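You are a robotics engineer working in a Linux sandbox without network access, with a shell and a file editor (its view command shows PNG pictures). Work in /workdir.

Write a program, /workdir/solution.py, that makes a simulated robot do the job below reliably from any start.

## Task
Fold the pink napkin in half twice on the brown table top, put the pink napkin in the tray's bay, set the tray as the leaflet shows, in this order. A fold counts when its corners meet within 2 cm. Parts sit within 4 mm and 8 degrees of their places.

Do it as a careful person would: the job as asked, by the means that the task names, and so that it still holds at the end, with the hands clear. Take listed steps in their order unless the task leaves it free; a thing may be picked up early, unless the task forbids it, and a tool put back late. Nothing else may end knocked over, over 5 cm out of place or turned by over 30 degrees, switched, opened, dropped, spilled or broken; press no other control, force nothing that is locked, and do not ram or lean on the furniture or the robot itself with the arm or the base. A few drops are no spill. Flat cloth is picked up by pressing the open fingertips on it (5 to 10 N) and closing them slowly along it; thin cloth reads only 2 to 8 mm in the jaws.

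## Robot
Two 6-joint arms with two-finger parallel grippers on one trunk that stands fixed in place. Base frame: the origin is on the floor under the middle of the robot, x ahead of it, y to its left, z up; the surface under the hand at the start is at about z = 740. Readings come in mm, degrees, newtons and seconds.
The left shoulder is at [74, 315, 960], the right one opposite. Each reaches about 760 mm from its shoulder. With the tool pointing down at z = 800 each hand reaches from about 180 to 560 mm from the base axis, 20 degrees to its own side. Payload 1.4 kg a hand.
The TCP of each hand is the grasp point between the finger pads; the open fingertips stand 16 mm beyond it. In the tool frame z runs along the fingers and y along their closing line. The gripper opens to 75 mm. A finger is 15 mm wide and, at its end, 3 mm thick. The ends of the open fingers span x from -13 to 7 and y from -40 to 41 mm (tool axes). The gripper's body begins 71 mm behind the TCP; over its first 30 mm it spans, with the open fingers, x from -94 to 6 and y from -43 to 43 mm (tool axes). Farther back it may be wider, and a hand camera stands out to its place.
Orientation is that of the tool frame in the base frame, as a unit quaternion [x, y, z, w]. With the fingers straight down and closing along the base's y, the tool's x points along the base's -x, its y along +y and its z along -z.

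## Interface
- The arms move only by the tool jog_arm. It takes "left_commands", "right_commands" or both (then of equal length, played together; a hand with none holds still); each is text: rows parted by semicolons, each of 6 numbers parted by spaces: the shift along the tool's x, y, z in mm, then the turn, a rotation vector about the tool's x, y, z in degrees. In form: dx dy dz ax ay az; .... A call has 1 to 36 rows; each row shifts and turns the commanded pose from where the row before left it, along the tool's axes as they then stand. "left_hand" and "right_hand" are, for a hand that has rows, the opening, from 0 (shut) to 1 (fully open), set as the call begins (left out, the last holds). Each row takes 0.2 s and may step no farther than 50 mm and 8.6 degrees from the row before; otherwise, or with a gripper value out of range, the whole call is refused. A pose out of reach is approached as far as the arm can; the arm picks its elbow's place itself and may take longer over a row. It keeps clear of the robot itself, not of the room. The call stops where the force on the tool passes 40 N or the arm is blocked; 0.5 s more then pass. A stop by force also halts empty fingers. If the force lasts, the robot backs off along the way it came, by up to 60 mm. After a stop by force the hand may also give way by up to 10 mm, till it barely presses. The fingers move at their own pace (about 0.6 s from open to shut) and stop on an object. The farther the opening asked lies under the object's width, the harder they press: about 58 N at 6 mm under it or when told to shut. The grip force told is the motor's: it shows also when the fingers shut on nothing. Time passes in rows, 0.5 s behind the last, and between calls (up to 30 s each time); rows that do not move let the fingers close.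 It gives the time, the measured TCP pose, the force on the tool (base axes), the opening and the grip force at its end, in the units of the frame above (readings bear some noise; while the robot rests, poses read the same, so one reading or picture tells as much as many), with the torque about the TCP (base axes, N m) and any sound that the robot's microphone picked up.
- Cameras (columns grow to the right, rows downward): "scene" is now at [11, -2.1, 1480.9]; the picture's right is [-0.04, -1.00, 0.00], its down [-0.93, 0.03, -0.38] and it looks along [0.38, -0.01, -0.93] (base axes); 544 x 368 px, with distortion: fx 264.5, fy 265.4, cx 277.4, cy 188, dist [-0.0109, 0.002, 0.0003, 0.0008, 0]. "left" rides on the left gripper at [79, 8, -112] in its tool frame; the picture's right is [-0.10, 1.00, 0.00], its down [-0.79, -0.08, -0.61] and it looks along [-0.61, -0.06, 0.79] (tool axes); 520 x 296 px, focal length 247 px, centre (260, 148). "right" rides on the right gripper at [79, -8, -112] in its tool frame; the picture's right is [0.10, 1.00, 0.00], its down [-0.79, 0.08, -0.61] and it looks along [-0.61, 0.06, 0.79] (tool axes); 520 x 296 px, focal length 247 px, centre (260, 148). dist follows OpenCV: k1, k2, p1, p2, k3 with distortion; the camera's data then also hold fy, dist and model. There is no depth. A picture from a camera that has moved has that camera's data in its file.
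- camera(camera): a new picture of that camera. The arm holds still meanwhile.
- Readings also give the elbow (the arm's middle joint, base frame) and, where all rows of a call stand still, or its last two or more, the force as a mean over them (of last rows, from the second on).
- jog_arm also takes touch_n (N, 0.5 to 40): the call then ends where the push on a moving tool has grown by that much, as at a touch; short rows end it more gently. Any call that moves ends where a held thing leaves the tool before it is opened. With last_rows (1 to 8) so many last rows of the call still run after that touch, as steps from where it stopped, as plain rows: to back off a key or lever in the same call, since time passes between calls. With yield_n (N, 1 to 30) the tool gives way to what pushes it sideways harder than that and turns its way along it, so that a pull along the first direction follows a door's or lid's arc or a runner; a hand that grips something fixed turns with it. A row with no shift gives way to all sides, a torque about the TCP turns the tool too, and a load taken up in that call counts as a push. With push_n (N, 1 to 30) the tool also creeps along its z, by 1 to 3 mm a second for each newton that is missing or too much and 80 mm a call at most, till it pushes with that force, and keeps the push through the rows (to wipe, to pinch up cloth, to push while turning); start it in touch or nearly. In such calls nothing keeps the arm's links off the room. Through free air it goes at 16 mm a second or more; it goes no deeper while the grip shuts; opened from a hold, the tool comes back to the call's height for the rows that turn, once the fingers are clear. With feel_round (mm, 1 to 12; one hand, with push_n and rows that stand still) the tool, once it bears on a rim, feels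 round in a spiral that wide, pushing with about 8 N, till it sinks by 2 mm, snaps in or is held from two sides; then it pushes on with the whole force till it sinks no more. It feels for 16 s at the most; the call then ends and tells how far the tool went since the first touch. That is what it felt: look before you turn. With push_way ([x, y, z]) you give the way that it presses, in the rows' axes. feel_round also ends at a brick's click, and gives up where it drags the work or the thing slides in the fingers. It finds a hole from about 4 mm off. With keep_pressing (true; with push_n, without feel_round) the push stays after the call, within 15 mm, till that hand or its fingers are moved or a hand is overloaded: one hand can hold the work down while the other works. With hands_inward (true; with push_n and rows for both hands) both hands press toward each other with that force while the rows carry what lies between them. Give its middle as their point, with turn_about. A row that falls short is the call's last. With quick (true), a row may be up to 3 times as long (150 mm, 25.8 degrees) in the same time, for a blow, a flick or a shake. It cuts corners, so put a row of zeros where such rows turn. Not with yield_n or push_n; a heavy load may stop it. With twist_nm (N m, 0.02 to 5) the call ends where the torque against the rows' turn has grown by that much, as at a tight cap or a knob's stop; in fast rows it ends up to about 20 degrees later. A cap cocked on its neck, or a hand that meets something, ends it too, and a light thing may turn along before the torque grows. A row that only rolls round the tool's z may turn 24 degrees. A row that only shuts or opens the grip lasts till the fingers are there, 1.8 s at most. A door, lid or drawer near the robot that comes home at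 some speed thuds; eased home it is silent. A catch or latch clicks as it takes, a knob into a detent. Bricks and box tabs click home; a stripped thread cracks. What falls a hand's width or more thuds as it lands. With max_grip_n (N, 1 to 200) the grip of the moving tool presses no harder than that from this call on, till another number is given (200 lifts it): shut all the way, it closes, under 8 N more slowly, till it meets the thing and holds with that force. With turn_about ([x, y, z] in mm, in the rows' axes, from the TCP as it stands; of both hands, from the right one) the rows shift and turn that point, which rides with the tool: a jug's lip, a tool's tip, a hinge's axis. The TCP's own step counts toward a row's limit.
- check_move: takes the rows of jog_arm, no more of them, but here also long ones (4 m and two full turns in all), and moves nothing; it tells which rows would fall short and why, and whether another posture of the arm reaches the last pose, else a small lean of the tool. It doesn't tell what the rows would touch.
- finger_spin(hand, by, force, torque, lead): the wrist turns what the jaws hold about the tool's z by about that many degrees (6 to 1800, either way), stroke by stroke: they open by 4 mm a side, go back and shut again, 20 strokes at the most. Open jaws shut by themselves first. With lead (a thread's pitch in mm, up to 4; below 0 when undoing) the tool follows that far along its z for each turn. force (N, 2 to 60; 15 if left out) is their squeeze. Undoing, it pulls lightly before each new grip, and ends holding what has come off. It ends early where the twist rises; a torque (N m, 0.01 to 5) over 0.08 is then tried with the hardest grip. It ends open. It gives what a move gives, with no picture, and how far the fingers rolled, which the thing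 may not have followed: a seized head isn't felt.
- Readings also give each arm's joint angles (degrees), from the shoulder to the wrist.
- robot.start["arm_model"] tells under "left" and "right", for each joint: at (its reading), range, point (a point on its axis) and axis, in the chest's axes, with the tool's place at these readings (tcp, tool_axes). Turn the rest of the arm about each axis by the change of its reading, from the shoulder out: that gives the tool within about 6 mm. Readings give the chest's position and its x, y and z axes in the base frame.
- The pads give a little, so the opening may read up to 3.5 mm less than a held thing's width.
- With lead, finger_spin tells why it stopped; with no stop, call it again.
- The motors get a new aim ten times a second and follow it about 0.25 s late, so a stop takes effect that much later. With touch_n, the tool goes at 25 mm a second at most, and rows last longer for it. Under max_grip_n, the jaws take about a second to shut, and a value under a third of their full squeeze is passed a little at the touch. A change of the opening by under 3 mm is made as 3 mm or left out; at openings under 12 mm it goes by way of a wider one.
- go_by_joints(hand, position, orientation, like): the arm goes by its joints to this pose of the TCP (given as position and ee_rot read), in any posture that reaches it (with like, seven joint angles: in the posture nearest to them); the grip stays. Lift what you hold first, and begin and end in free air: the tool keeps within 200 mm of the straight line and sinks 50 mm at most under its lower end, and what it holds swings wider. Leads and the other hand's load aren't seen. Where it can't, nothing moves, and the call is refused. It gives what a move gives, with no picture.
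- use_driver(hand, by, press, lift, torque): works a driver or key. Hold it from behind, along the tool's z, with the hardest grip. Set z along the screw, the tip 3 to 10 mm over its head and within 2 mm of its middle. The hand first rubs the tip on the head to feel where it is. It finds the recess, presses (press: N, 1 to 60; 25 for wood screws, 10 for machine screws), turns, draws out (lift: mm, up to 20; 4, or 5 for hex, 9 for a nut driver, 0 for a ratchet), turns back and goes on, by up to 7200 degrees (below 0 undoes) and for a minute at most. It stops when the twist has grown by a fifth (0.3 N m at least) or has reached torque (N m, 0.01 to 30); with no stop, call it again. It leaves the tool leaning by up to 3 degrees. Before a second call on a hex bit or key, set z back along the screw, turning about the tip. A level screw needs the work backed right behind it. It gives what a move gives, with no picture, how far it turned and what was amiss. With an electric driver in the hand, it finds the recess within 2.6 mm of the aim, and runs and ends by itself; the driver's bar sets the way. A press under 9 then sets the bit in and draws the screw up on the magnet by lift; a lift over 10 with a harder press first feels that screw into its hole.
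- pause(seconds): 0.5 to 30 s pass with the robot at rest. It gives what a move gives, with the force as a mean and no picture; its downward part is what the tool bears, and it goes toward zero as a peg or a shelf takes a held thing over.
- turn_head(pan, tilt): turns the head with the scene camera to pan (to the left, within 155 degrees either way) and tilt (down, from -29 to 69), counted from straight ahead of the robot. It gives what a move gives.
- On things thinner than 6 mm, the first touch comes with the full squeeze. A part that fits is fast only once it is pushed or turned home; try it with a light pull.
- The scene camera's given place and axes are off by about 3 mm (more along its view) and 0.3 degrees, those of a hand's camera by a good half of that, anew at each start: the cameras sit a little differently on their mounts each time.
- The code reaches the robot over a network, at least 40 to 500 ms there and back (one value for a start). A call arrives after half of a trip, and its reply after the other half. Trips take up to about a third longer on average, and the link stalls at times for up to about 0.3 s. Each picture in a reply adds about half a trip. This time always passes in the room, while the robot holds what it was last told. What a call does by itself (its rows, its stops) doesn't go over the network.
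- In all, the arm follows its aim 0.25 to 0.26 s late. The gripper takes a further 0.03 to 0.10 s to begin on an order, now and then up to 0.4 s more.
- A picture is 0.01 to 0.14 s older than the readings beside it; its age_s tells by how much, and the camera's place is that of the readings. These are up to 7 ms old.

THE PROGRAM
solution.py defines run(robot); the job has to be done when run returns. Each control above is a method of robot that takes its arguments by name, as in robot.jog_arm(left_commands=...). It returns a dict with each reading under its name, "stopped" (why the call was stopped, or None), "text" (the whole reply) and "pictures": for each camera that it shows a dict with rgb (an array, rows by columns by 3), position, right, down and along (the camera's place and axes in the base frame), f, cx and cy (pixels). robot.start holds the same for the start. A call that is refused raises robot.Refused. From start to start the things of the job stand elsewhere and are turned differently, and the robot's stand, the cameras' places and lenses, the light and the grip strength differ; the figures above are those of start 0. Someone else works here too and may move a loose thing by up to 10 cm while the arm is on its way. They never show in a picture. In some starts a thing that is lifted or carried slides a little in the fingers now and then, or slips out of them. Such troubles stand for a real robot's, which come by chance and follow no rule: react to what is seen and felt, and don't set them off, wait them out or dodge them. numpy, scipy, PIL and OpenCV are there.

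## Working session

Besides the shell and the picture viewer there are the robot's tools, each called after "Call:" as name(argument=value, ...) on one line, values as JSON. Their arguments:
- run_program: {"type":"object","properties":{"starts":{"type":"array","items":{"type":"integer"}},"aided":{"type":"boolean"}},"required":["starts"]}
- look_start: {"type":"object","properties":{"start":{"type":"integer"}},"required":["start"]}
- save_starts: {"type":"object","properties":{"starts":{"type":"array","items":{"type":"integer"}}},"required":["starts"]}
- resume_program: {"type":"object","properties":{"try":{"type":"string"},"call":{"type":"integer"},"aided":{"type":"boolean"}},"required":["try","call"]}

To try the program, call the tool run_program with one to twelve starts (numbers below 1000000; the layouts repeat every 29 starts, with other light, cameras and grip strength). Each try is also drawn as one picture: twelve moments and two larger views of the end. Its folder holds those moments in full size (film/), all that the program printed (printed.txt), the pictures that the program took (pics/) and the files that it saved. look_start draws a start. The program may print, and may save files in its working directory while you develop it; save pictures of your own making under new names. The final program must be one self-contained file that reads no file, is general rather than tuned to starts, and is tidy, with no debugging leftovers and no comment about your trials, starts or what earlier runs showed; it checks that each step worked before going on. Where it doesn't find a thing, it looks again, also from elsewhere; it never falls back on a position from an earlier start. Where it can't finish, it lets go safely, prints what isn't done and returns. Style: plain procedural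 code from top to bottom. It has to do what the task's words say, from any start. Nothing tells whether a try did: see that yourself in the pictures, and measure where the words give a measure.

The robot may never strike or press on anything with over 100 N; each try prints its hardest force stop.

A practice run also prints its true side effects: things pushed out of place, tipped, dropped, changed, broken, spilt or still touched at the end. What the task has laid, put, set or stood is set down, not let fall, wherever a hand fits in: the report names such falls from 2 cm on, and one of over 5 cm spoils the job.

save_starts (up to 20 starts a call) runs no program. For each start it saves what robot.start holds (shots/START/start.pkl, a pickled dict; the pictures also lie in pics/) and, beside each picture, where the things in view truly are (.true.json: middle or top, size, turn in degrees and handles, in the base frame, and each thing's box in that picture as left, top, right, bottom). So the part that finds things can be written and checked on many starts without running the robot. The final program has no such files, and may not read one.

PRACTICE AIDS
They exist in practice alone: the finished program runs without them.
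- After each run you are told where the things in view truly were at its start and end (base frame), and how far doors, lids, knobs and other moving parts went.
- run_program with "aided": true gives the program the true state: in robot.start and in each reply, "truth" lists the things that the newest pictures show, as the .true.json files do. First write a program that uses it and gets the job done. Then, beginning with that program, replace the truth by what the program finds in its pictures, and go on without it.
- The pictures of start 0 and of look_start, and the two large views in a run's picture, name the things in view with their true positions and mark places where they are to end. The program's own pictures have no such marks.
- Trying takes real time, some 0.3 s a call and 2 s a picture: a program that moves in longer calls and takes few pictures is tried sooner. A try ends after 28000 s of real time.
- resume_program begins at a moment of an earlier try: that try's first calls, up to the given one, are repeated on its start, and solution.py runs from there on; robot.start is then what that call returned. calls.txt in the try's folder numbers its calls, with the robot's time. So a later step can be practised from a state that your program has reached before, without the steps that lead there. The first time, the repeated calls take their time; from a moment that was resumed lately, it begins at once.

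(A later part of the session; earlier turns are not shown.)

```bash
cd /workdir/dev; ls; wc -l src/*.py; cat build.sh exp.sh; ls ../runs | tail -5
```

```text
a.py
b.py
boxcal.py
build.sh
cal.pkl
cal.py
cal2.py
data.py
devwrap.py
e1.py
e2.py
e3.py
e4.py
e5.py
e6.py
e7.py
ef.py
exp.sh
flips.pkl
g_left.png
g_right.png
head.py
ins.sh
kin.py
kin0.py
lg.py
lib.py
m.png
mont.py
none.py
off.py
old_40_napkin.py
ortho.py
params.py
partsdev.py
pick.py
see.sh
src
src_065
src_066
src_068
src_069
src_070
src_074
src_075
st.py
t.py
t10.py
t11.py
t12.py
t13.py
t14.py
t2.py
t20.py
t21.py
t22.py
t23.py
t24.py
t25.py
t26.py
t27.py
t28.py
t29.py
t3.py
t4.py
t40.py
t41.py
t42.py
t43.py
t44.py
t45.py
t46.py
t47.py
t48.py
t49.py
t5.py
t50.py
t51.py
t52.py
t53.py
t54.py
t54b.py
t55.py
t56.py
t57.py
t58.py
t59.py
t6.py
t60.py
t61.py
t62.py
t63.py
t64.py
t65.py
t66.py
t67.py
t68.py
t69.py
t7.py
t70.py
t71.py
t72.py
t73.py
t74.py
t75.py
t76.py
t77.py
t78.py
t79.py
t8.py
t80.py
t81.py
t82.py
t83.py
t9.py
t_cal.py
t_cal2.py
t_gap.py
t_k.py
t_k2.py
tab.py
v1.py
x1.py
x10.py
x10h.py
x11.py
x12.py
x13.py
x14.py
x15.py
x16.py
x16h.py
x17.py
x18.py
x19.py
x2.py
x20.py
x21.py
x21h.py
x22h.py
x23h.py
x24.py
x25.py
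x26.py
x27.py
x3.py
x30.py
x31.py
x32.py
x33.py
x4.py
x40.py
x41.py
x42.py
x5.py
x6.py
x7.py
x8.py
x9.py
   296 src/10_core.py
   209 src/20_plan.py
   195 src/30_vision.py
   123 src/34_find.py
   110 src/36_things.py
   196 src/38_survey.py
   462 src/40_napkin.py
   484 src/50_parts.py
   122 src/60_main.py
  2197 total
#!/bin/bash
# build.sh            -> final
# [CK="glob of checkpoints"] build.sh dev [exp]  -> with the logging wrapper (and an experiment)
cd /workdir/dev
cat src/*.py > lib.py
if [ "$1" = dev ]; then shift
  { cat lib.py; echo "CK=["; if [ -n "$CK" ]; then (cd ../runs; for f in $CK; do echo "'$(base64 -w0 $f)',"; done); fi; echo "]"; cat devwrap.py "$@"; } > ../solution.py
else grep -v '# DEV$' lib.py > ../solution.py; fi
python3 -m py_compile ../solution.py
#!/bin/bash
# exp.sh "ck glob" script "python lines"
cd /workdir/dev; echo "$3" > params.py; CK="$1" ./build.sh dev $2 params.py
076_start352
076_start360
076_start367
076_start369
076_start372
```

```bash
cd /workdir/dev; cat src/40_napkin.py
```

```text
# ---------------------------------------------------------------- the napkin: what all steps share

NAPKIN = 324.0
PINCH_WIDTH = 50.0
FLAPS = (42.0, 45.0)


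def flat_pose(point, yaw):
    return shift([point[0], point[1], TABLE]) @ turn(Z, yaw)


def napkin_outline(camera='scene'):
    """Points on the napkin's outline, as far as a camera sees it."""
    view = look(camera)
    return on_plane(view, napkin_edge(view), TABLE + 2)


def find_napkin():
    for _ in range(3):
        park_both()
        outline = napkin_outline()
        if len(outline) > 60:
            return outline
    raise Mishap('the napkin is not to be seen')


def expect_napkin(outline):
    """Make sure that the napkin still lies within this outline."""
    gaps = norm(napkin_outline()[:, None] - outline, axis=-1).min(1)
    dbg('still', len(gaps), np.percentile(gaps, 75) if len(gaps) else -1)  # DEV
    if len(gaps) > 30 and np.percentile(gaps, 75) > 10:
        raise Mishap('the napkin has been moved')


def edge_at(points, axis, way, low=-999, high=999):
    """Where an outline ends along an axis, going this way, between two values of the other axis."""
    reach = way * points[(points[:, 1 - axis] > low) & (points[:, 1 - axis] < high), axis]
    return way * np.median(reach[reach > np.percentile(reach, 97) - 14]) if len(reach) > 3 else np.nan


def sure(*measures):
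    if np.isnan(measures).any():
        raise Mishap('an edge of the napkin is not to be seen')
    return measures


def napkin_frame(outline):
    """The level pose in the middle of the near edge, with the napkin's depth and width."""
    frame = flat_pose(outline.mean(0), (cv2.minAreaRect(outline[:, :2].astype(np.float32))[2] + 45) % 90 - 45)
    for _ in range(2):
        local = carried(inv(frame), outline)
        right, left = (edge_at(local, Y, way) for way in (-1, 1))
        inner = (right + left) / 2
        nears = sure(edge_at(local, X, -1, right, inner), edge_at(local, X, -1, inner, left))
        skew = np.degrees(2 * (nears[0] - nears[1]) / (left - right))
        frame = frame @ shift([np.mean(nears), inner, 0]) @ turn(Z, skew)
    return frame, edge_at(carried(inv(frame), outline), X, 1), left - right


def tip_pose(point, yaw, pitch):
    """The tool pose whose fingertips touch down at this point."""
    pose = tool_pose(point, yaw, pitch)
    lean = (UP @ pose[..., :3, :3])[..., :1]
    return pose @ shift(np.array([1.5, 0, 0]) - FINGERTIP + np.clip(lean / 0.1, -1, 1) * [7.5, 0, 0])


def fingertips(hand):
    return place_of(tool(hand) @ shift(FINGERTIP - [1.5, 0, 0]))


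def leaning(pose, toward, angle):
    """The pose with the hand leant over toward a heading, about its fingertips."""
    tip = shift(place_of(pose @ shift(FINGERTIP))) @ turn(Z, toward)
    return tip @ turn(Y, angle) @ inv(tip) @ pose


def eased(hand, path):
    """The path with the hand leant toward its shoulder wherever the joints need that."""
    tilts, back = np.arange(0, 56, 4), bearing(hand, place_of(path)) + 180
    slack = np.minimum(leeway(hand, leaning(path, back, tilts[:, None])), 8)
    need = gaussian_filter1d(maximum_filter1d(tilts[slack.argmax(0)], 7).astype(float), 1.3)
    return leaning(path, back, need)


def room_for_both(paths, width=12):
    apart = gap_between(*(body_points(hand, paths[hand][::2], width) for hand in SIDE)).min()
    return min(apart - 12, *(clearance(hand, paths[hand][::2], width, table=20, other=paths[OTHER[hand]][::2]).min()
                             for hand in SIDE))


def room_on_table(frame, low, high):
    """How far a patch keeps from the table's edge and from all that stands on the table."""
    points = carried(frame, np.array(list(product(*np.linspace(low, high, 12).T, [8]))))
    gaps = [gap_to_edge(points), gap_to_fittings(points)]
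    return np.min(gaps + [gap_to_thing(thing, points) for thing in WORLD.things])


def approach(hand, pose, width, height=25):
    reach_for(hand, raised(pose, height), 1.5, max_grip_n=200, **{hand + '_hand': width / JAWS})


def lift_off(hands, height=22):
    for hand in hands:
        ARM[hand].push = np.zeros(3)
    follow({hand: line(tool(hand), raised(tool(hand), height), count=5) for hand in hands}, free=False)
    for hand in hands:
        renew_aim(hand)


def holds_cloth(hand):
    return 1.0 < ARM[hand].width < 14


def expect_cloth(*hands):
    if not all(map(holds_cloth, hands)):
        raise Mishap('the fingers have missed the napkin')


def draw_off(width, ways):
    """Open the fingers to this width and take them off the cloth by way of these shifts."""
    jog({hand: np.zeros((3, 6)) for hand in ways}, **{hand + '_hand': width / JAWS for hand in ways})
    paths = {hand: lines([ARM[hand].goal] + [shift(by) @ ARM[hand].goal for by in way], 7) for hand, way in ways.items()}
    follow({hand: eased(hand, path) if leeway(hand, path).min() < 1 else path for hand, path in paths.items()})


# ---------------------------------------------------------------- turning it over, and the first fold

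def pinch(grips, force):
    """Press the open fingertips on the cloth and close them along it."""
    follow({hand: line(tool(hand), raised(grip, 8), count=4) for hand, grip in grips.items()})
    follow({hand: line(raised(grip, 8), raised(grip, -2), count=4) for hand, grip in grips.items()}, free=False)
    for hand in grips:
        ARM[hand].push = -force * UP
    follow({hand: [raised(grip, -2)] for hand, grip in grips.items()}, free=False)
    jog({hand: np.zeros((14, 6)) for hand in grips}, push_n=force, **{hand + '_hand': 0.0 for hand in grips})
    lift_off(grips, 12)
    r4('pinched')  # DEV


def near_edge_by(hand):
    """Where the napkin's near edge lies, as seen by a hand that hovers over its side."""
    return edge_at(napkin_outline(hand), X, -1, *sorted(fingertips(hand)[Y] - SIDE[hand] * np.array([5, 50])))


def pinch_with_both(grips):
    """A hand that misses has dragged the cloth with one finger. It follows, and bears more on the other."""
    edges = {hand: near_edge_by(hand) for hand in SIDE}
    pinch(grips, 7)
    for width, lean in ((50, 2.5), (42, 0), (60, 4)):
        missed = {}
        for hand in [hand for hand in SIDE if not holds_cloth(hand)]:
            glide(hand, raised(grips[hand], 25), 6, within=2, **{hand + '_hand': width / JAWS})
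            dragged = 0.85 * np.nan_to_num(near_edge_by(hand) - edges[hand])
            dbg('dragged', hand, dragged)  # DEV
            missed[hand] = shift([dragged, 0, 0]) @ leaning(grips[hand], 0, lean * np.sign(dragged))
            glide(hand, raised(missed[hand], 25), 6, within=1.5)
        if missed:
            pinch(missed, 9)
    expect_cloth(*grips)


def line_across(outline, rows):
    """The level pose in the middle of a line, and its length. Its ends lie this far from the near edge."""
    near, _, width = napkin_frame(outline)
    local, ends = carried(inv(near), outline), []
    for side, row in zip((1, -1), rows):
        x = edge_at(local, X, -1, *sorted(side * (width / 2 - np.array([14, 50])))) + row
        ends.append(sure(x, edge_at(local, Y, side, x - 25, x + 25), 0))
    left, right = carried(near, np.array(ends))
    return flat_pose((left + right) / 2, heading(left - right) - 90), norm(left - right)


def lay_paths(start, end, width, keys, lean, pitches):
    """Paths that lift the napkin by a line across it and lay it down again, this line leading.

    The keys are (x from the end, height, rows) on the way.
    """
    paths = {}
    for (hand, side), pitch in zip(SIDE.items(), pitches):
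        grip = tip_pose([0, side * (width / 2 - 11), 1], -90 * side, pitch)
        held = leaning(shift([0, side * max(2, 160 - width / 2), 0]) @ grip, 180, lean)
        poses = [start @ raised(grip, 12)] + [end @ shift([x, 0, height]) @ held for x, height, _ in keys]
        legs = [line(*leg, count=key[2]) for *leg, key in zip(poses, poses[1:], keys)]
        paths[hand] = np.concatenate([[start @ grip], eased(hand, np.concatenate(legs))])
    return paths


def plan_lay(start, ends, width, keys_to, leans, pitches):
    """Paths that leave the hands room. Of ends, leans and pitches, the first ones are the best."""
    choices = []
    for hand, side in SIDE.items():
        grips = start @ tip_pose(np.tile([0, side * (width / 2 - 11), 1.0], (len(pitches), 1)), -90 * side, pitches)
        room = clearance(hand, np.array([grips, raised(grips, 25)]), PINCH_WIDTH, table=20,
                         other=parking_pose(OTHER[hand]), slack=3)
        choices.append(pitches[room.min(0) > 7])
    options = product(enumerate(ends[:8]), enumerate(leans), product(choices[0], choices[1][:2]))
    for (_, end), (_, lean), pair in sorted(options, key=lambda one: one[0][0] + 3 * one[1][0] + norm(one[2]) / 4):
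        paths = lay_paths(start, end, width, keys_to(end), lean, pair)
        if room_for_both(paths) > 7:
            dbg('lay', pose_step(end)[[0, 1, 5]], np.array(pair), lean, keys_to(end)[1][0])  # DEV
            return paths
    raise Crowded('the hands have no room beside the napkin')


def lift_and_lay(outline, paths, last_rows):
    """Before the last rows the hands stop, so that the napkin hangs still."""
    for hand, path in paths.items():
        approach(hand, path[0], PINCH_WIDTH)
    expect_napkin(outline)
    pinch_with_both({hand: path[0] for hand, path in paths.items()})
    follow({hand: path[1:-last_rows] for hand, path in paths.items()})
    r4('hang')  # DEV
    follow({hand: path[-last_rows:] for hand, path in paths.items()})
    r4('laid')  # DEV


def places_to_lay(near, goal_x, low, high, rate):
    """Level poses in line with the napkin whose patch has room, the best rated first."""
    ends = [near @ shift([goal_x - near[0, 3] + x, y, 0]) @ turn(Z, yaw)
            for x, y, yaw in product(range(-40, 81, 20), range(-8, 25, 8), (0, -heading(near[:3, 0])))]
    rooms = np.array([room_on_table(end, low, high) for end in ends])
    rated = [(rate(end) + min(room, 15), end) for end, room in zip(ends, rooms) if room > -2]
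    return [end for _, end in sorted(rated, key=lambda entry: -entry[0])]


def turn_napkin_over(pitches):
    """Its corners nest best when the folds are made from its other side.

    It is lifted close to its near edge and laid down away from the robot. A flap stays on top.
    """
    outline = find_napkin()
    start, width = line_across(outline, FLAPS)
    hang = 251
    goal_x = max(WORLD.table[0] - TABLE_HALF[0] + 22 + hang, 550)
    dbg('line', pose_step(start)[[0, 1, 5]], width)  # DEV

    def keys_to(end):
        return ((start[0, 3] - end[0, 3] + 80, hang + 45, 20), (-hang - 50, hang + 45, 10),
                (-hang - 35, hang + 10, 6), (-40, 14, 27), (0, 7, 6))

    ends = places_to_lay(start, goal_x, (-hang - 5, -width / 2), (22, width / 2),
                         lambda end: -0.2 * abs(end[0, 3] - goal_x))
    lift_and_lay(outline, plan_lay(start, ends, width, keys_to, (0, 15, 30), pitches), 33)
    draw_off(16, {hand: ([12, 0, 3], [12, 0, 48]) for hand in SIDE})


def first_fold(pitches):
    outline = find_napkin()
    start, width = line_across(outline, [NAPKIN / 2] * 2)
    dbg('line', pose_step(start)[[0, 1, 5]], width, 'depth', napkin_frame(outline)[1])  # DEV

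    def keys_to(end):
        trail = np.clip(WORLD.leaflet[0, 3] - end[0, 3] - 5, 165, 220)
        return ((start[0, 3] - end[0, 3], 185, 12), (trail, 176, 10), (0.88 * trail, 160, 5),
                (0.72 * trail, 147, 5), (0.42 * trail, 80, 9), (0, 7, 15))

    def rate(end):
        return min(hold_room(end @ shift([-10, -width / 2, 0])), 14) - 0.1 * abs(end[0, 3] - 385)

    ends = places_to_lay(start, 380, (-14, -width / 2), (NAPKIN / 2, width / 2), rate)
    lift_and_lay(outline, plan_lay(start, ends, width, keys_to, (30, 15), pitches), 34)
    draw_off(16, {hand: ([-30, 0, 3], [-30, 0, 48]) for hand in SIDE})


# ---------------------------------------------------------------- the second fold

# Where the left hand takes the strip, from the right end of its crease, and where the right hand
# takes it, from the corners at that end: (across, along).
CREASE_HOLD, CORNER_HOLD = np.array([16.0, 36, 0]), np.array([-28.0, 22, 0])
RUN_UP = 40.0


def scoop_pose(point, yaw, lean, width, swing=0):
    """The hand on its side, with its lower fingertip at this point."""
    pose = tool_pose(point, yaw, lean, 90) @ turn(Y, swing) @ shift([1.5, width / 2, -16])
    return raised(pose, point[2] - carried(pose, finger_points(width, -1))[:, 2].min())


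def hold_poses(strip, corner=(155, 0, 0)):
    """Where the left hand scoops the crease, and where the right one goes under the end and stops."""
    return (strip @ scoop_pose(CREASE_HOLD, -20, 40, 40),
            strip @ scoop_pose([55, CORNER_HOLD[1] + 6, 0], 102, 40, 50, -15),
            strip @ scoop_pose(corner + CORNER_HOLD, 102, 40, 50, -15))


def hold_room(strip):
    crease, entry, corner = hold_poses(strip)
    left = np.array([shift(-RUN_UP * strip[:3, 0]) @ crease, crease])
    right = np.array([shift(-30 * strip[:3, 1] + 8 * UP) @ entry, corner])
    return min(clearance(hand, poses, 40, table=20, other=parking_pose(OTHER[hand])).min()
               for hand, poses in zip(SIDE, (left, right)))


def feel_table(hand, pose):
    """Touch down at a pose on the table. Gives how much higher the table seems there."""
    follow({hand: line(tool(hand), raised(pose, -10), count=8)}, free=False)
    return carried(tool(hand), finger_points(ARM[hand].width, -1))[:, 2].min() - TABLE


def slide_to(hand, goal):
    """Slide a fingertip along just over the table, making up step by step for what the joints lag."""
    lead = np.zeros(3)
    for pose in [*line(raised(tool(hand), goal[2, 3] - tool(hand)[2, 3]), goal, 6.5), goal]:
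        follow({hand: [shift(lead) @ pose]}, free=False, onward=True)
        lead = np.clip(lead + 0.6 * place_of(pose - tool(hand)), -7, 7)
        dbg('  slide', I(place_of(pose - tool(hand))))  # DEV


def clamp(hand, pose, width):
    """Bring the upper finger down on what lies on the lower one."""
    follow({hand: line(pose, pose @ shift([0, 6 - width / 2, 0]), count=3)}, free=False, **{hand + '_hand': 12 / JAWS})
    open_to(hand, 0, 4)
    expect_cloth(hand)


def corner_of(points, near, ways):
    """The outermost corner of an outline near a point, looking these ways along x and y."""
    close = points[norm(points[:, :2] - near[:2], axis=1) < 45]
    if len(close) < 8:
        return None
    reach = close[:, :2] @ ways
    return (close[reach > reach.max() - 3].mean(0) + [*ways, 0]) * [1, 1, 0]


def lift_near_edge(outline, frame, grip, width):
    """The left hand scoops the near edge and lifts it. Gives the pose at which it took hold."""
    across, along = frame[:3, 0], frame[:3, 1]
    approach('left', shift(-RUN_UP * across) @ grip, width, 18)
    expect_napkin(outline)
    grip = raised(grip, feel_table('left', shift(-RUN_UP * across) @ grip) + 1.5)
    slide_to('left', grip)
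    clamp('left', raised(grip, 1.5), width)
    r4('crease')  # DEV
    held = tool('left')
    glide('left', shift(42 * UP + 12 * along + 10 * across) @ leaning(held, heading(along), 30), 8)
    return held


def reach_under(outside, entry, grip, left_goal):
    """The right hand goes under all layers of the lifted end, and takes them as the left one comes down."""
    start = shift(outside + 8 * UP) @ entry
    approach('right', start, 50)
    peep('before')  # DEV
    follow({'right': lines([tool('right'), start, raised(entry, 3)], 7)})
    height = feel_table('right', entry) + 2
    glide('right', raised(entry, height), 6)
    follow({'right': line(tool('right'), raised(grip, height), count=16),
            'left': line(tool('left'), left_goal, count=16)})
    peep('under')  # DEV
    clamp('right', raised(grip, height), 50)
    r4('corner')  # DEV


def carry_paths(strip, goals):
    """Arcs over the strip's middle. The left hand rolls and swings round, as when turning a page."""
    angles, yaw, points = np.linspace(0, np.pi, 37)[1:], heading(strip[:3, 0]), {}
    shares, turned = 0.35 * (1 - np.cos(angles)) + 0.3 * angles / np.pi, np.clip((angles / np.pi - 0.05) / 0.73, 0, 1)
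    for hand, goal in zip(SIDE, goals):
        way = goal - fingertips(hand)
        points[hand] = fingertips(hand) + np.outer(shares, way) + np.outer((0.35 * norm(way) - 20) * np.sin(angles), UP)
    tip = shift([1.5, 0, 0] - FINGERTIP)
    right = eased('right', tool_pose(points['right'], yaw + 102, 40 - 25 * shares, 90) @ turn(Y, -15) @ tip)
    for swing, lean, roll in ((22, 9, 146), (14, 7, 152), (7, 4, 158), (0, 2, 160), (0, 0, 145)):
        left = tool_pose(points['left'], yaw - 20 + swing * turned, 40 + lean * turned + 10 * np.sin(angles),
                         90 - roll * turned) @ tip
        if clearance('left', left[9:], 4, table=20, other=right[9:], slack=6).min() > 2:
            break
    dbg('page', swing, clearance('left', left[9:], 4, table=20, other=right[9:], slack=6).min())  # DEV
    return {'left': eased('left', left), 'right': right}


def second_fold():
    outline = find_napkin()
    near = napkin_frame(outline)[0]
    local = carried(inv(near), outline)
    right, left = sure(*(edge_at(local, Y, way, 40, 140) for way in (-1, 1)))
    crease, far = sure(*(edge_at(local, X, way, right + 12, right + 50) for way in (-1, 1)))
    strip = near @ shift([crease - 4, right, 0])
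    across, along = strip[:3, 0], strip[:3, 1]
    corner = np.array(sure(far - crease + 4, edge_at(local, Y, -1, far - 40, far - 8) - right, 0))
    dbg('strip', pose_step(strip)[[0, 1, 5]], 'corner', corner[:2], corner_of(carried(inv(strip), outline), corner, (1, -1)), left - right, 'c', carried(inv(strip), C())[:, :2].ravel().astype(int))  # DEV
    crease_grip, entry, corner_grip = hold_poses(strip, corner)
    reach_under(-32 * along, entry, corner_grip, raised(lift_near_edge(outline, strip, crease_grip, 40), 4))
    if ARM['right'].width < 1.75:
        raise Mishap('the fingers have only one layer')
    holds = {hand: carried(inv(strip), fingertips(hand)[None])[0] - corner for hand in SIDE}

    # Pull the strip taut and toward the right arm.
    pull = np.clip(strip[1, 3] + NAPKIN - 110, 22, 110)
    follow({hand: lines([tool(hand), raised(tool(hand), 25), shift(35 * UP - (pull + more) * along) @ tool(hand)], 7)
            for hand, more in zip(SIDE, (0, 10))})
    expect_cloth(*SIDE)

    # Stop on the way up, to see the corners that are to be met.
    pulled = (corner + holds['right'] - carried(inv(strip), fingertips('right')[None])[0])[Y]
    guess = np.array([corner[0] - 7, left - right - pulled - 6, 0])
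    goals = carried(strip, guess + [holds['left'] * [1, -1, 0] + [2, -20, 24], holds['right'] * [1, -1, 0] + [4, 2, 12]])
    paths = carry_paths(strip, goals)
    follow({hand: path[:14] for hand, path in paths.items()})
    target = corner_of(carried(inv(strip), napkin_outline('right')), guess, (1, 1))
    dbg('end', target, 'guess', guess[:2], 'c', carried(inv(strip), C())[:, :2].ravel().astype(int), 'holds', holds['left'][:2], holds['right'][:2])  # DEV
    change = strip[:3, :3] @ (0 * UP if target is None else target - guess)
    changes = shift(np.outer(np.minimum(np.arange(1, 23) / 14, 1), change))
    follow({hand: changes @ path[14:] for hand, path in paths.items()})
    expect_cloth(*SIDE)
    r4('landed')  # DEV
    dbg('tips', I(fingertips('right') - C()[0]), I(fingertips('left') - C()[0]), 'miss', *[I(fingertips(h) - g - change) for h, g in zip(SIDE, goals)])  # DEV
    peep('landed')  # DEV

    # The corners stand up between the right fingers, which stroke them over as they leave.
    draw_off(14, {'left': (-32 * across + 8 * UP, -36 * across + 50 * UP)})
    r4('alone')  # DEV
    draw_off(20, {'right': (34 * along + 3 * UP, 38 * along + 50 * UP)})
    look('right')  # DEV


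# ---------------------------------------------------------------- into the bay

BAY = np.array([-42.0, 0, TRAY_FLOOR])
BITE = 38.0


def drag_path(grip, goal):
    """Into line with the bay and low over its wall, so that the napkin trails flat behind its crease."""
    along = WORLD.tray[:3, 1]
    run, high = place_of(grip - goal) @ along, raised(goal, 12)
    keys = [grip, shift(30 * UP - 25 * along) @ grip, shift(0.55 * run * along) @ high, shift(50 * along) @ high, goal]
    return eased('right', lines(keys, 9))


def lies_in_bay(outline):
    return np.percentile(carried(inv(WORLD.tray), outline)[:, Y], 90) < TRAY_HALF[Y]


def put_napkin_in_bay():
    """The left hand lifts the folded corner; the right one takes the middle of the crease and draws it in."""
    outline = find_napkin()
    find_tray_again(look('scene'))
    if lies_in_bay(outline):
        return
    right = sure(edge_at(outline, Y, -1))[0]
    near, far = sure(*(edge_at(outline, X, way, right + 45, right + 120) for way in (-1, 1)))
    edge, crease = sure(edge_at(outline, X, -1, right + 20, right + 55), edge_at(outline, Y, -1, near + 50, far - 50))
    corner, middle = flat_pose([edge - 4, right], 0), flat_pose([(near + far) / 2 - 3, crease], 0)
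    dbg('quarter', place_of(corner), place_of(middle), far - near, edge_at(outline, Y, 1) - crease)  # DEV
    across, along = corner[:3, 0], corner[:3, 1]
    grip = middle @ scoop_pose([0, BITE, 0], 96, 50, 50, -8)
    held = lift_near_edge(outline, corner, corner @ scoop_pose([18, 38, 0], -30, 42, 50), 50)
    reach_under(-(BITE + 14) * along, grip, grip, raised(leaning(held, 90, 30), 10))
    draw_off(16, {'left': (-28 * across + 4 * UP, -28 * across + 45 * UP)})
    r4('alone')  # DEV

    goal = WORLD.tray @ shift(BAY + [0, -NAPKIN / 4 - 3, 20]) @ inv(middle) @ grip @ shift([0, -19, 0])
    follow({'right': drag_path(tool('right'), goal)})
    expect_cloth('right')
    r4('there')  # DEV
    draw_off(46, {'right': (8 * UP - 34 * along, 60 * UP - 40 * along)})
    WORLD.bay_top = 36.0
    if not lies_in_bay(find_napkin()):
        raise Mishap('the napkin has not come into the bay')
```

```bash
cd /workdir/dev; cat src/10_core.py src/20_plan.py
```

```text
"""Fold the napkin twice, lay it in the tray's bay, then set the tray as the leaflet shows.

Lengths are in mm and angles in degrees. A pose is a 4 x 4 matrix in the base frame.
"""
from itertools import product
from types import SimpleNamespace as Record

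import cv2
import numpy as np
from numpy.linalg import inv, norm
from scipy.ndimage import gaussian_filter1d, map_coordinates, maximum_filter1d
from scipy.optimize import least_squares
from scipy.spatial.transform import Rotation

TABLE = 740.0
SIDE = {'left': 1, 'right': -1}
OTHER = {'left': 'right', 'right': 'left'}
X, Y, Z = 0, 1, 2
UP = np.array([0.0, 0.0, 1.0])
JAWS = 75.0
FINGERTIP = np.array([0.0, 0.0, 16.0])
CAMERA = np.array([79.0, 0.0, -112.0])
JOINT_STIFFNESS = np.array([1.4, 1.4, 1.4, 0.19, 0.19, 0.19])  # N m a degree
JOINT_RANGE = np.array([[-148, 173], [-88, 118], [22, 175], [-88, 88], [2, 178], [-118, 118]])

ARM = {}
WORLD = Record(things=[], wood={}, bay_top=20.0, surveyed=False)


class Mishap(Exception):
    """A step has gone wrong."""


class Crowded(Mishap):
    """A step cannot be planned for lack of room."""


# ---------------------------------------------------------------- poses

def shift(by):
    by = np.asarray(by, float)
    pose = np.zeros(by.shape[:-1] + (4, 4)) + np.eye(4)
    pose[..., :3, 3] = by
    return pose


def turn(axis, angle):
    angle = np.radians(angle)
    i, j = (axis + 1) % 3, (axis + 2) % 3
    pose = np.zeros(np.shape(angle) + (4, 4)) + np.eye(4)
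    pose[..., i, i] = pose[..., j, j] = np.cos(angle)
    pose[..., j, i] = np.sin(angle)
    pose[..., i, j] = -np.sin(angle)
    return pose


def step_pose(step):
    """The pose of a shift and a rotation vector."""
    pose = shift(step[..., :3])
    pose[..., :3, :3] = Rotation.from_rotvec(np.radians(step[..., 3:])).as_matrix()
    return pose


def pose_step(pose):
    return np.r_[pose[:3, 3], np.degrees(Rotation.from_matrix(pose[:3, :3]).as_rotvec())]


def tool_pose(point, yaw, pitch, roll=0.0):
    """Fingers down, then swung forward by pitch toward the heading yaw."""
    return shift(point) @ turn(Z, yaw) @ turn(Y, 180 - np.asarray(pitch)) @ turn(Z, roll)


def place_of(pose):
    return pose[..., :3, 3]


def carried(pose, points):
    return points @ np.swapaxes(pose[..., :3, :3], -1, -2) + pose[..., None, :3, 3]


def raised(pose, height):
    return shift(height * UP) @ pose


def heading(vector):
    return np.degrees(np.arctan2(vector[..., 1], vector[..., 0]))


def level(angle):
    angle = np.radians(angle)
    return np.stack([np.cos(angle), np.sin(angle), 0 * angle], -1)


def unit(vector):
    return vector / (norm(vector, axis=-1, keepdims=True) + 1e-9)


def line(start, end, pace=28.0, count=None):
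    """Poses from start (left out) to end, pace mm or a fifth as many degrees apart."""
    step = pose_step(inv(start) @ end)
    count = count or int(max(norm(step[:3]), 5 * norm(step[3:])) / pace) + 1
    return start @ step_pose(np.outer(np.arange(1, count + 1) / count, step))


def lines(poses, pace=28.0):
    return np.concatenate([line(a, b, pace) for a, b in zip(poses, poses[1:])])


# ---------------------------------------------------------------- kinematics

def root(hand):
    return np.array([60.0, 300.0 * SIDE[hand], 960.0])


def chain(hand, joints):
    """Poses of elbow, wrist, knuckle and tool."""
    side, q = SIDE[hand], np.moveaxis(joints, -1, 0)
    shoulder = shift(root(hand)) @ turn(Z, -side * q[0]) @ shift([20, 0, 0])
    elbow = shoulder @ turn(Y, q[1]) @ shift([0, 0, 264])
    wrist = elbow @ turn(Y, q[2] - 90) @ shift([245, 0, 60])
    knuckle = wrist @ turn(Y, q[3]) @ shift([74, 0, 0])
    flange = knuckle @ turn(Z, side * (q[4] - 90)) @ turn(X, -side * q[5])
    return elbow, wrist, knuckle, flange @ shift([166.3, 0, -44]) @ turn(Y, 90)


def joints_for(hand, pose):
    """Joint angles of a tool pose; out of reach, the elbow's angle leaves its range."""
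    side = SIDE[hand]
    knuckle = place_of(pose @ shift([-44, 0, -166.3])) - root(hand)
    yaw = heading(knuckle)
    flange = turn(Z, -yaw) @ pose @ turn(Y, -90)
    swing = np.degrees(np.arcsin(np.clip(flange[..., 1, 0], -1, 1)))
    dip = np.arctan2(-flange[..., 2, 0], flange[..., 0, 0])
    roll = np.degrees(np.arctan2(-flange[..., 1, 2], flange[..., 1, 1]))
    out = norm(knuckle[..., :2], axis=-1) - 20 - 74 * np.cos(dip)
    up = knuckle[..., 2] + 74 * np.sin(dip)
    upper, fore, span = 264.0, np.hypot(245, 60), np.hypot(out, up)
    lift = np.arccos(np.clip((upper ** 2 + span ** 2 - fore ** 2) / (2 * upper * span), -1, 1))
    bend = np.arccos(np.clip((span ** 2 - upper ** 2 - fore ** 2) / (2 * upper * fore), -1, 1))
    shoulder = np.degrees(np.arctan2(out, up) - lift)
    elbow = np.degrees(bend + np.arctan2(60, 245))
    wrist = np.degrees(dip) - shoulder - elbow + 90
    return np.stack([-side * yaw, shoulder, elbow, wrist, 90 + side * swing, -side * roll], -1)


def motor_angles(hand, pose):
    """What the motors read when the tool truly has this pose."""
    errors = ARM[hand].errors
    return joints_for(hand, shift(-errors[6:9]) @ pose) - errors[:6]


def true_pose(hand, joints, errors):
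    return shift(errors[6:9]) @ chain(hand, joints + errors[:6])[-1]


def leeway(hand, pose):
    """The least angle that a joint has left to its limit."""
    joints = motor_angles(hand, pose)
    return np.minimum(joints - JOINT_RANGE[:, 0], JOINT_RANGE[:, 1] - joints).min(-1)


def bearing(hand, point):
    return heading(np.asarray(point) - root(hand))


def tool(hand):
    return true_pose(hand, ARM[hand].joints, ARM[hand].errors)


# ---------------------------------------------------------------- motion

def start_arms(reply):
    """errors: joint offsets, shift of the arm's root and shift of its camera on the mount.

    goal is the pose last wanted, and aim the pose commanded for it. The joints trail that by sag,
    and by play against their way. push is the force that the hand is to exert.
    """
    for hand in SIDE:
        ARM[hand] = Record(errors=np.zeros(12), sag=np.zeros(6), way=np.zeros(6), push=np.zeros(3),
                           load=None, play=np.array([0.25, 0.7, 0.5, 0.45, 0.45, 0.3]))
    take_readings(reply)
    for hand, arm in ARM.items():
        arm.aim = arm.goal = chain(hand, arm.joints)[-1]


def take_readings(reply):
    for hand, arm in ARM.items():
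        pose = shift(reply[hand + '_position'])
        pose[:3, :3] = Rotation.from_quat(reply[hand + '_ee_rot']).as_matrix()
        arm.joints = joints_for(hand, pose)
        arm.width = reply[hand + '_gripper_width']
        arm.squeeze = reply[hand + '_grasp_force']
        arm.force = np.array(reply[hand + '_ft_force'])
    return reply


def jog(rows, **options):
    for hand, steps in rows.items():
        options[hand + '_commands'] = ';'.join(' '.join('%.3f' % v for v in row) for row in steps)
    return take_readings(WORLD.robot.jog_arm(**options))


def lead_for(hand, joints, force):
    """How far the soft joints must be led for the load's foot or the fingertips to push with this force."""
    end = ARM[hand].load.pose if ARM[hand].load else shift(FINGERTIP)
    places = place_of(chain(hand, joints + 0.01 * np.eye(7, 6))[-1] @ end)
    return (places[:6] - places[6]) @ force / np.radians(10) / JOINT_STIFFNESS


def rows_for(hand, poses, onward):
    """Rows that take the tool through these poses, leading each joint by what it trails.

    The way of each joint counts from where it is or, going onward, from its last goal.
    """
    arm, rows = ARM[hand], []
    before = motor_angles(hand, arm.goal) if onward else arm.joints
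    arm.goal = poses[-1]
    for joints in motor_angles(hand, poses):
        arm.way = np.where(abs(joints - before) > 0.03, np.sign(joints - before), arm.way)
        lead = arm.sag + arm.play * arm.way + lead_for(hand, joints, arm.push)
        step = pose_step(inv(arm.aim) @ chain(hand, joints + lead)[-1])
        step = (step / max(1, norm(step[:3]) / 49, norm(step[3:]) / 8.4)).round(3)
        arm.aim = arm.aim @ step_pose(step)
        rows.append(step)
        before = joints
    return rows


def follow(paths, free=True, onward=False, **options):
    """Play a path for each hand. In free air, learn how far the joints trail."""
    count = max(len(path) for path in paths.values()) + 1
    paths = {hand: np.array(path)[np.minimum(np.arange(count), len(path) - 1)]
             for hand, path in paths.items()}
    for part in np.array_split(np.arange(count), (count + 35) // 36):
        reply = jog({hand: rows_for(hand, path[part], onward) for hand, path in paths.items()}, **options)
        short = 'out of reach' in reply['text']
        for hand in paths:
            arm = ARM[hand]
            if reply['stopped']:
                arm.aim = chain(hand, arm.joints)[-1]
            elif short:
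                dbg('SHORT', [l for l in reply['text'].split('\n') if 'out of reach' in l])  # DEV
                renew_aim(hand)
        for arm in ARM.values():
            if arm.load and not holds_load(arm):
                raise Mishap('the %s has slipped out' % arm.load.kind)
        if reply['stopped'] and (free or 'left the tool' in reply['stopped']):
            raise Mishap(reply['stopped'])
        if reply['stopped'] or short:
            return False
    for hand, path in paths.items():
        arm = ARM[hand]
        miss = np.clip(motor_angles(hand, path[-1]) - arm.joints, -2, 2) * free
        arm.sag = np.clip(arm.sag + 0.8 * miss, -5, 5)
        arm.play = np.clip(arm.play + 0.2 * np.clip(miss, -0.5, 0.5) * arm.way, 0.1, 1.3)
    return True


def holds_load(arm):
    return arm.width > max(1.5, 0.4 * arm.load.width)


def settle(goals, within=1.0):
    """Correct the hands until they read their goals."""
    for _ in range(4):
        misses = {hand: pose_step(inv(goal) @ tool(hand)) for hand, goal in goals.items()}
        off = {hand: [goals[hand]] for hand, miss in misses.items()
               if max(norm(miss[:3]), 2.5 * norm(miss[3:])) > within}
        if not off or not follow(off):
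            return


def glide(hand, goal, pace=28.0, within=None, **options):
    """Go straight to a pose."""
    done = follow({hand: line(tool(hand), goal, pace)}, **options)
    if done and within:
        settle({hand: goal}, within)
    return done


def open_to(hand, width, rows=3, **options):
    jog({hand: np.zeros((rows, 6))}, **{hand + '_hand': float(np.clip(width / JAWS, 0, 1))}, **options)


def renew_aim(hand):
    """Calls that press or stop change the commanded pose; set it anew, in free air."""
    arm = ARM[hand]
    aim = chain(hand, arm.joints)[-1]
    try:
        take_readings(WORLD.robot.go_by_joints(
            hand=hand, position=place_of(aim).tolist(), like=np.insert(arm.joints, 2, 0).tolist(),
            orientation=Rotation.from_matrix(aim[:3, :3]).as_quat().tolist()))
    except WORLD.robot.Refused:
        return
    arm.aim, arm.sag = aim, np.zeros(6)


# ---------------------------------------------------------------- shapes and free space

# The round things as (height, radius) from the foot up.
PROFILE = {
    'flute': [(0, 19), (20, 19), (65, 22.5), (85, 22.5), (118, 20.5)],
    'sleeve': [(0, 30.3), (44, 30.3)],
    'bottle': [(0, 26), (95, 26), (130, 15.5), (146, 12.7), (168, 12.3), (171, 13.6), (184, 13.6)],
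    'vase': [(0, 16), (48, 16), (70, 7.7), (84, 9.2)],
    'rose': [(0, 2.7), (100, 2.7), (108, 16.5), (116, 11)],
    'block': [(0, 39), (43, 39)],
}
# A finger's sections as (z, least x, thickness) in the tool frame.
FINGER = np.array([(16, -9, 3), (4, -17, 4.5), (-8, -27, 7), (-20, -40, 11), (-32, -55, 16),
                   (-44, -74, 22), (-56, -88, 24), (-68, -88, 24)], float)
# Middles of the balls that make up the wrist, in the knuckle's frame.
KNUCKLE = np.array([(-37, 0, 0), (-37, 0, 45), (0, 0, 35), (0, 0, 60)], float)
TABLE_HALF = np.array([370.0, 640.0])
# In the tray's frame, whose origin lies on the table under its middle.
TRAY_HALF, TRAY_FLOOR = np.array([140.0, 132.0]), 8.0
RAIL_FRONT, RAIL_TOP = 63.7, 28.0
HOLE_X = 101.9
HOLES = {'left flute': (102.0, 19.7), 'sleeve': (32.0, 30.7), 'vase': (-39.05, 16.73),
         'right flute': (-102.0, 19.7)}


def height_of(kind):
    return PROFILE[kind][-1][0]


def radius_at(kind, height):
    return np.interp(height, *np.transpose(PROFILE[kind]))


def finger_points(width, side):
    return np.array([(x, side * (width / 2 + out), z) for z, least, thick in FINGER
                     for x in np.linspace(least, 6, int((6 - least) / 16) + 2)
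                     for out in (0, thick)])


def hand_balls(width):
    """The gripper with its camera as balls (x, y, z, radius) in the tool frame."""
    balls = [(*point, 0) for side in (1, -1) for point in finger_points(width, side)]
    balls += [(x, y, -76, 14) for x in (-80, -56, -32, -8) for y in (-32, -11, 11, 32)]
    balls += [(-44, 0, z, 34) for z in (-105, -135)] + [(-44, 0, -166, 45)]
    balls += [(x, 0, -132, 9) for x in (0, 20, 40, 60)]
    balls += [(x, y, z, 11) for x, z in ((77, -127), (94, -114), (98, -120), (82, -133))
              for y in (-20, 0, 20)]
    return np.array(balls, float)


def load_balls(load):
    """What the hand holds as balls in the tool frame."""
    heights = np.linspace(0, height_of(load.kind), int(height_of(load.kind) / 20) + 2)
    points = [radius_at(load.kind, z) * level(angle) + z * UP
              for z in heights for angle in range(0, 360, 36)]
    return np.c_[carried(load.pose, np.array(points)), np.zeros(len(points))]


def gap_to_thing(thing, points):
    local = (points - place_of(thing.pose)) @ thing.pose[:3, :3]
    along = local[..., 2]
    aside = np.hypot(local[..., 0], local[..., 1]) - radius_at(thing.kind, along)
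    beyond = np.maximum(-along, along - height_of(thing.kind))
    return np.where((aside > 0) & (beyond > 0), np.hypot(aside, beyond), np.maximum(aside, beyond))


def gap_to_box(pose, low, high, points):
    local = (points - place_of(pose)) @ pose[:3, :3]
    return np.maximum(low - local, local - high).max(-1)


def gap_to_edge(points):
    """How far points lie within the table's top."""
    return (TABLE_HALF - abs(points[..., :2] - WORLD.table[:2])).min(-1)


def ground_at(points):
    """How high over the table a thing rests at these points."""
    local = carried(inv(WORLD.tray), points)
    on_tray = (abs(local[..., :2]) < TRAY_HALF).all(-1)
    return on_tray * np.where(local[..., 0] > RAIL_FRONT, RAIL_TOP, WORLD.bay_top / 2)


def gap_to_fittings(points):
    """Distance to the robot's base plate, the leaflet and the tray."""
    gaps = [gap_to_box(np.eye(4), [-200, -430, 850], [160, 430, 872], points),
            gap_to_box(WORLD.leaflet @ turn(Y, 36), [0, -215, -20], [200, 215, 335], points),
            gap_to_box(WORLD.tray, [*-TRAY_HALF, -9], [RAIL_FRONT, TRAY_HALF[1], WORLD.bay_top], points),
            gap_to_box(WORLD.tray, [RAIL_FRONT, -TRAY_HALF[1], -9], [*TRAY_HALF, RAIL_TOP], points)]
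    return np.min(gaps, 0)


def body_points(hand, poses, width, load=None):
    """Middles and radii of the balls that make up hand, load and forearm at each pose."""
    balls = hand_balls(width)
    if load is not None:
        balls = np.vstack([balls, load_balls(load)])
    elbow, wrist, knuckle, _ = chain(hand, joints_for(hand, poses))
    forearm = np.stack([place_of(wrist + share * (elbow - wrist)) for share in (0, 0.2, 0.4, 0.7)], -2)
    links = [carried(poses, balls[:, :3]), forearm, carried(knuckle, KNUCKLE)]
    return np.concatenate(links, -2), np.r_[balls[:, 3], np.full(4 + len(KNUCKLE), 43)]


def gap_between(first, second):
    """The least distance between two sets of balls."""
    (points, radii), (others, other_radii) = ((p[..., r > 0, :], r[r > 0]) for p, r in (first, second))
    spans = norm(points[..., :, None, :] - others[..., None, :, :], axis=-1)
    return (spans - radii[:, None] - other_radii).min((-1, -2))


def clearance(hand, poses, width=JAWS, load=None, but=(), table=0.0, fittings=0.0, other=None, slack=2):
    """Room around the arm at each pose. The table and the fittings count as that much farther.

    The other hand stands where it is, or at the poses given.
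    """
    points, radii = body_points(hand, poses, width, load)
    gaps = [points[..., 2] - TABLE + table, gap_to_fittings(points) + fittings]
    gaps += [gap_to_thing(thing, points) for thing in WORLD.things
             if not any(thing is one for one in but)]
    room = (np.min(gaps, 0) - radii).min(-1)
    elbow = place_of(chain(hand, joints_for(hand, poses))[0])
    upper_arm = root(hand) + np.array([[0, -60], [0, 0], [0.2, 0], [0.4, 0], [0.6, 0]]) @ np.stack([elbow - root(hand), 0 * elbow + UP], -2)
    room = np.minimum(room, gap_between((points[..., :-8, :], radii[:-8]), (upper_arm, np.full(5, 58))))
    other = tool(OTHER[hand]) if other is None else other
    if norm(place_of(poses) - place_of(other), axis=-1).min(initial=999) < 500:
        room = np.minimum(room, gap_between((points, radii), body_points(OTHER[hand], other, width)))
    return np.where(leeway(hand, poses) > slack, room, -99)


def route(hand, goal, room):
    """The shortest way, keeping low with a load, that leaves this much room."""
    arm, start = ARM[hand], tool(hand)
    ends = place_of(np.array([start, goal]))
    end_room = clearance(hand, np.array([start, goal]), arm.width, arm.load, table=12, slack=-99)
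    end_room = np.maximum(end_room, [-40, -8]) - 2
    rng, slack = np.random.default_rng(len(WORLD.things)), min(2, leeway(hand, start) - 1)
    ways = [(0, [start, goal])]
    # Half way there, as the crow flies or as the joints go: the wrist may have to turn the long way round.
    middles = line(start, goal, count=2)[0], chain(hand, (joints_for(hand, start) + joints_for(hand, goal)) / 2)[-1]
    for spread in rng.uniform(0, 1, 1500):
        top = ends[:, 2].min() + rng.uniform(0, 300) * spread ** 0.5
        way = [start]
        for share, pose in zip((0, 0.5, 1), (start, middles[rng.integers(2)], goal)):
            point = place_of(pose) + rng.normal(0, (130 if share == 0.5 else 35) * spread, 3)
            point[2] = max(top, place_of(pose)[2])
            if arm.load is None and share != 0.5:
                pose = pose @ turn(Y, rng.normal(0, 25 * spread)) @ turn(Z, rng.normal(0, 25 * spread))
            way.append(shift(point - place_of(pose)) @ pose)
        way.append(goal)
        length = norm(np.diff(place_of(np.array(way)), axis=0), axis=1).sum()
        ways.append((length + 150 * spread + (4 * (top - ends[:, 2].min()) if arm.load else 0), way))
    for _, way in sorted(ways, key=lambda entry: entry[0]):
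        if leeway(hand, np.array(way[1:])).min() < slack:
            continue
        path = lines(way, 16)
        from_ends = norm(place_of(path)[:, None] - ends, axis=-1)
        need = end_room + 0.12 * from_ends + np.clip(-10 - end_room, 0, 0.4 * from_ends)
        need = np.minimum(room, need.min(1))
        if all((clearance(hand, path[k::4], arm.width, arm.load, table=12, slack=slack) >= need[k::4]).all()
               for k in range(min(4, len(path)))):
            return way
    return None


def travel(hand, goal, within=None, rooms=(25, 15, 8, 2), **options):
    """Go to a pose around all that stands on the table, if there is a way."""
    for room in rooms:
        way = route(hand, goal, room)
        if way:
            follow({hand: lines(way, 18 if ARM[hand].load else 32)}, **options)
            if within:
                settle({hand: goal}, within)
            return True
    return False


def reach_for(hand, goal, within=2.0, **options):
    if not travel(hand, goal, within, **options):
        raise Mishap('the %s hand finds no way' % hand)


def parking_pose(hand):
    return tool_pose([230, 480 * SIDE[hand], 1020], 45 * SIDE[hand], 20)


def park(hand):
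    """Take the hand up and out of the head camera's view."""
    if norm(place_of(tool(hand) - parking_pose(hand))) > 30:
        reach_for(hand, parking_pose(hand), None, rooms=(25, 15, 8, 0, -8))
        renew_aim(hand)


def park_both():
    for hand in sorted(SIDE, key=lambda hand: -tool(hand)[2, 3]):
        park(hand)


def rise_from_start():
    """Before anything is known: straight up, then aside, high above the table."""
    ways = {}
    for hand in SIDE:
        start = tool(hand)
        high = tool_pose([*place_of(start)[:2], 1025], bearing(hand, place_of(start)) / 2, 20)
        ways[hand] = lines([start, high, parking_pose(hand)])
    follow(ways, left_hand=1.0, right_hand=1.0)
    for hand in SIDE:
        renew_aim(hand)
```

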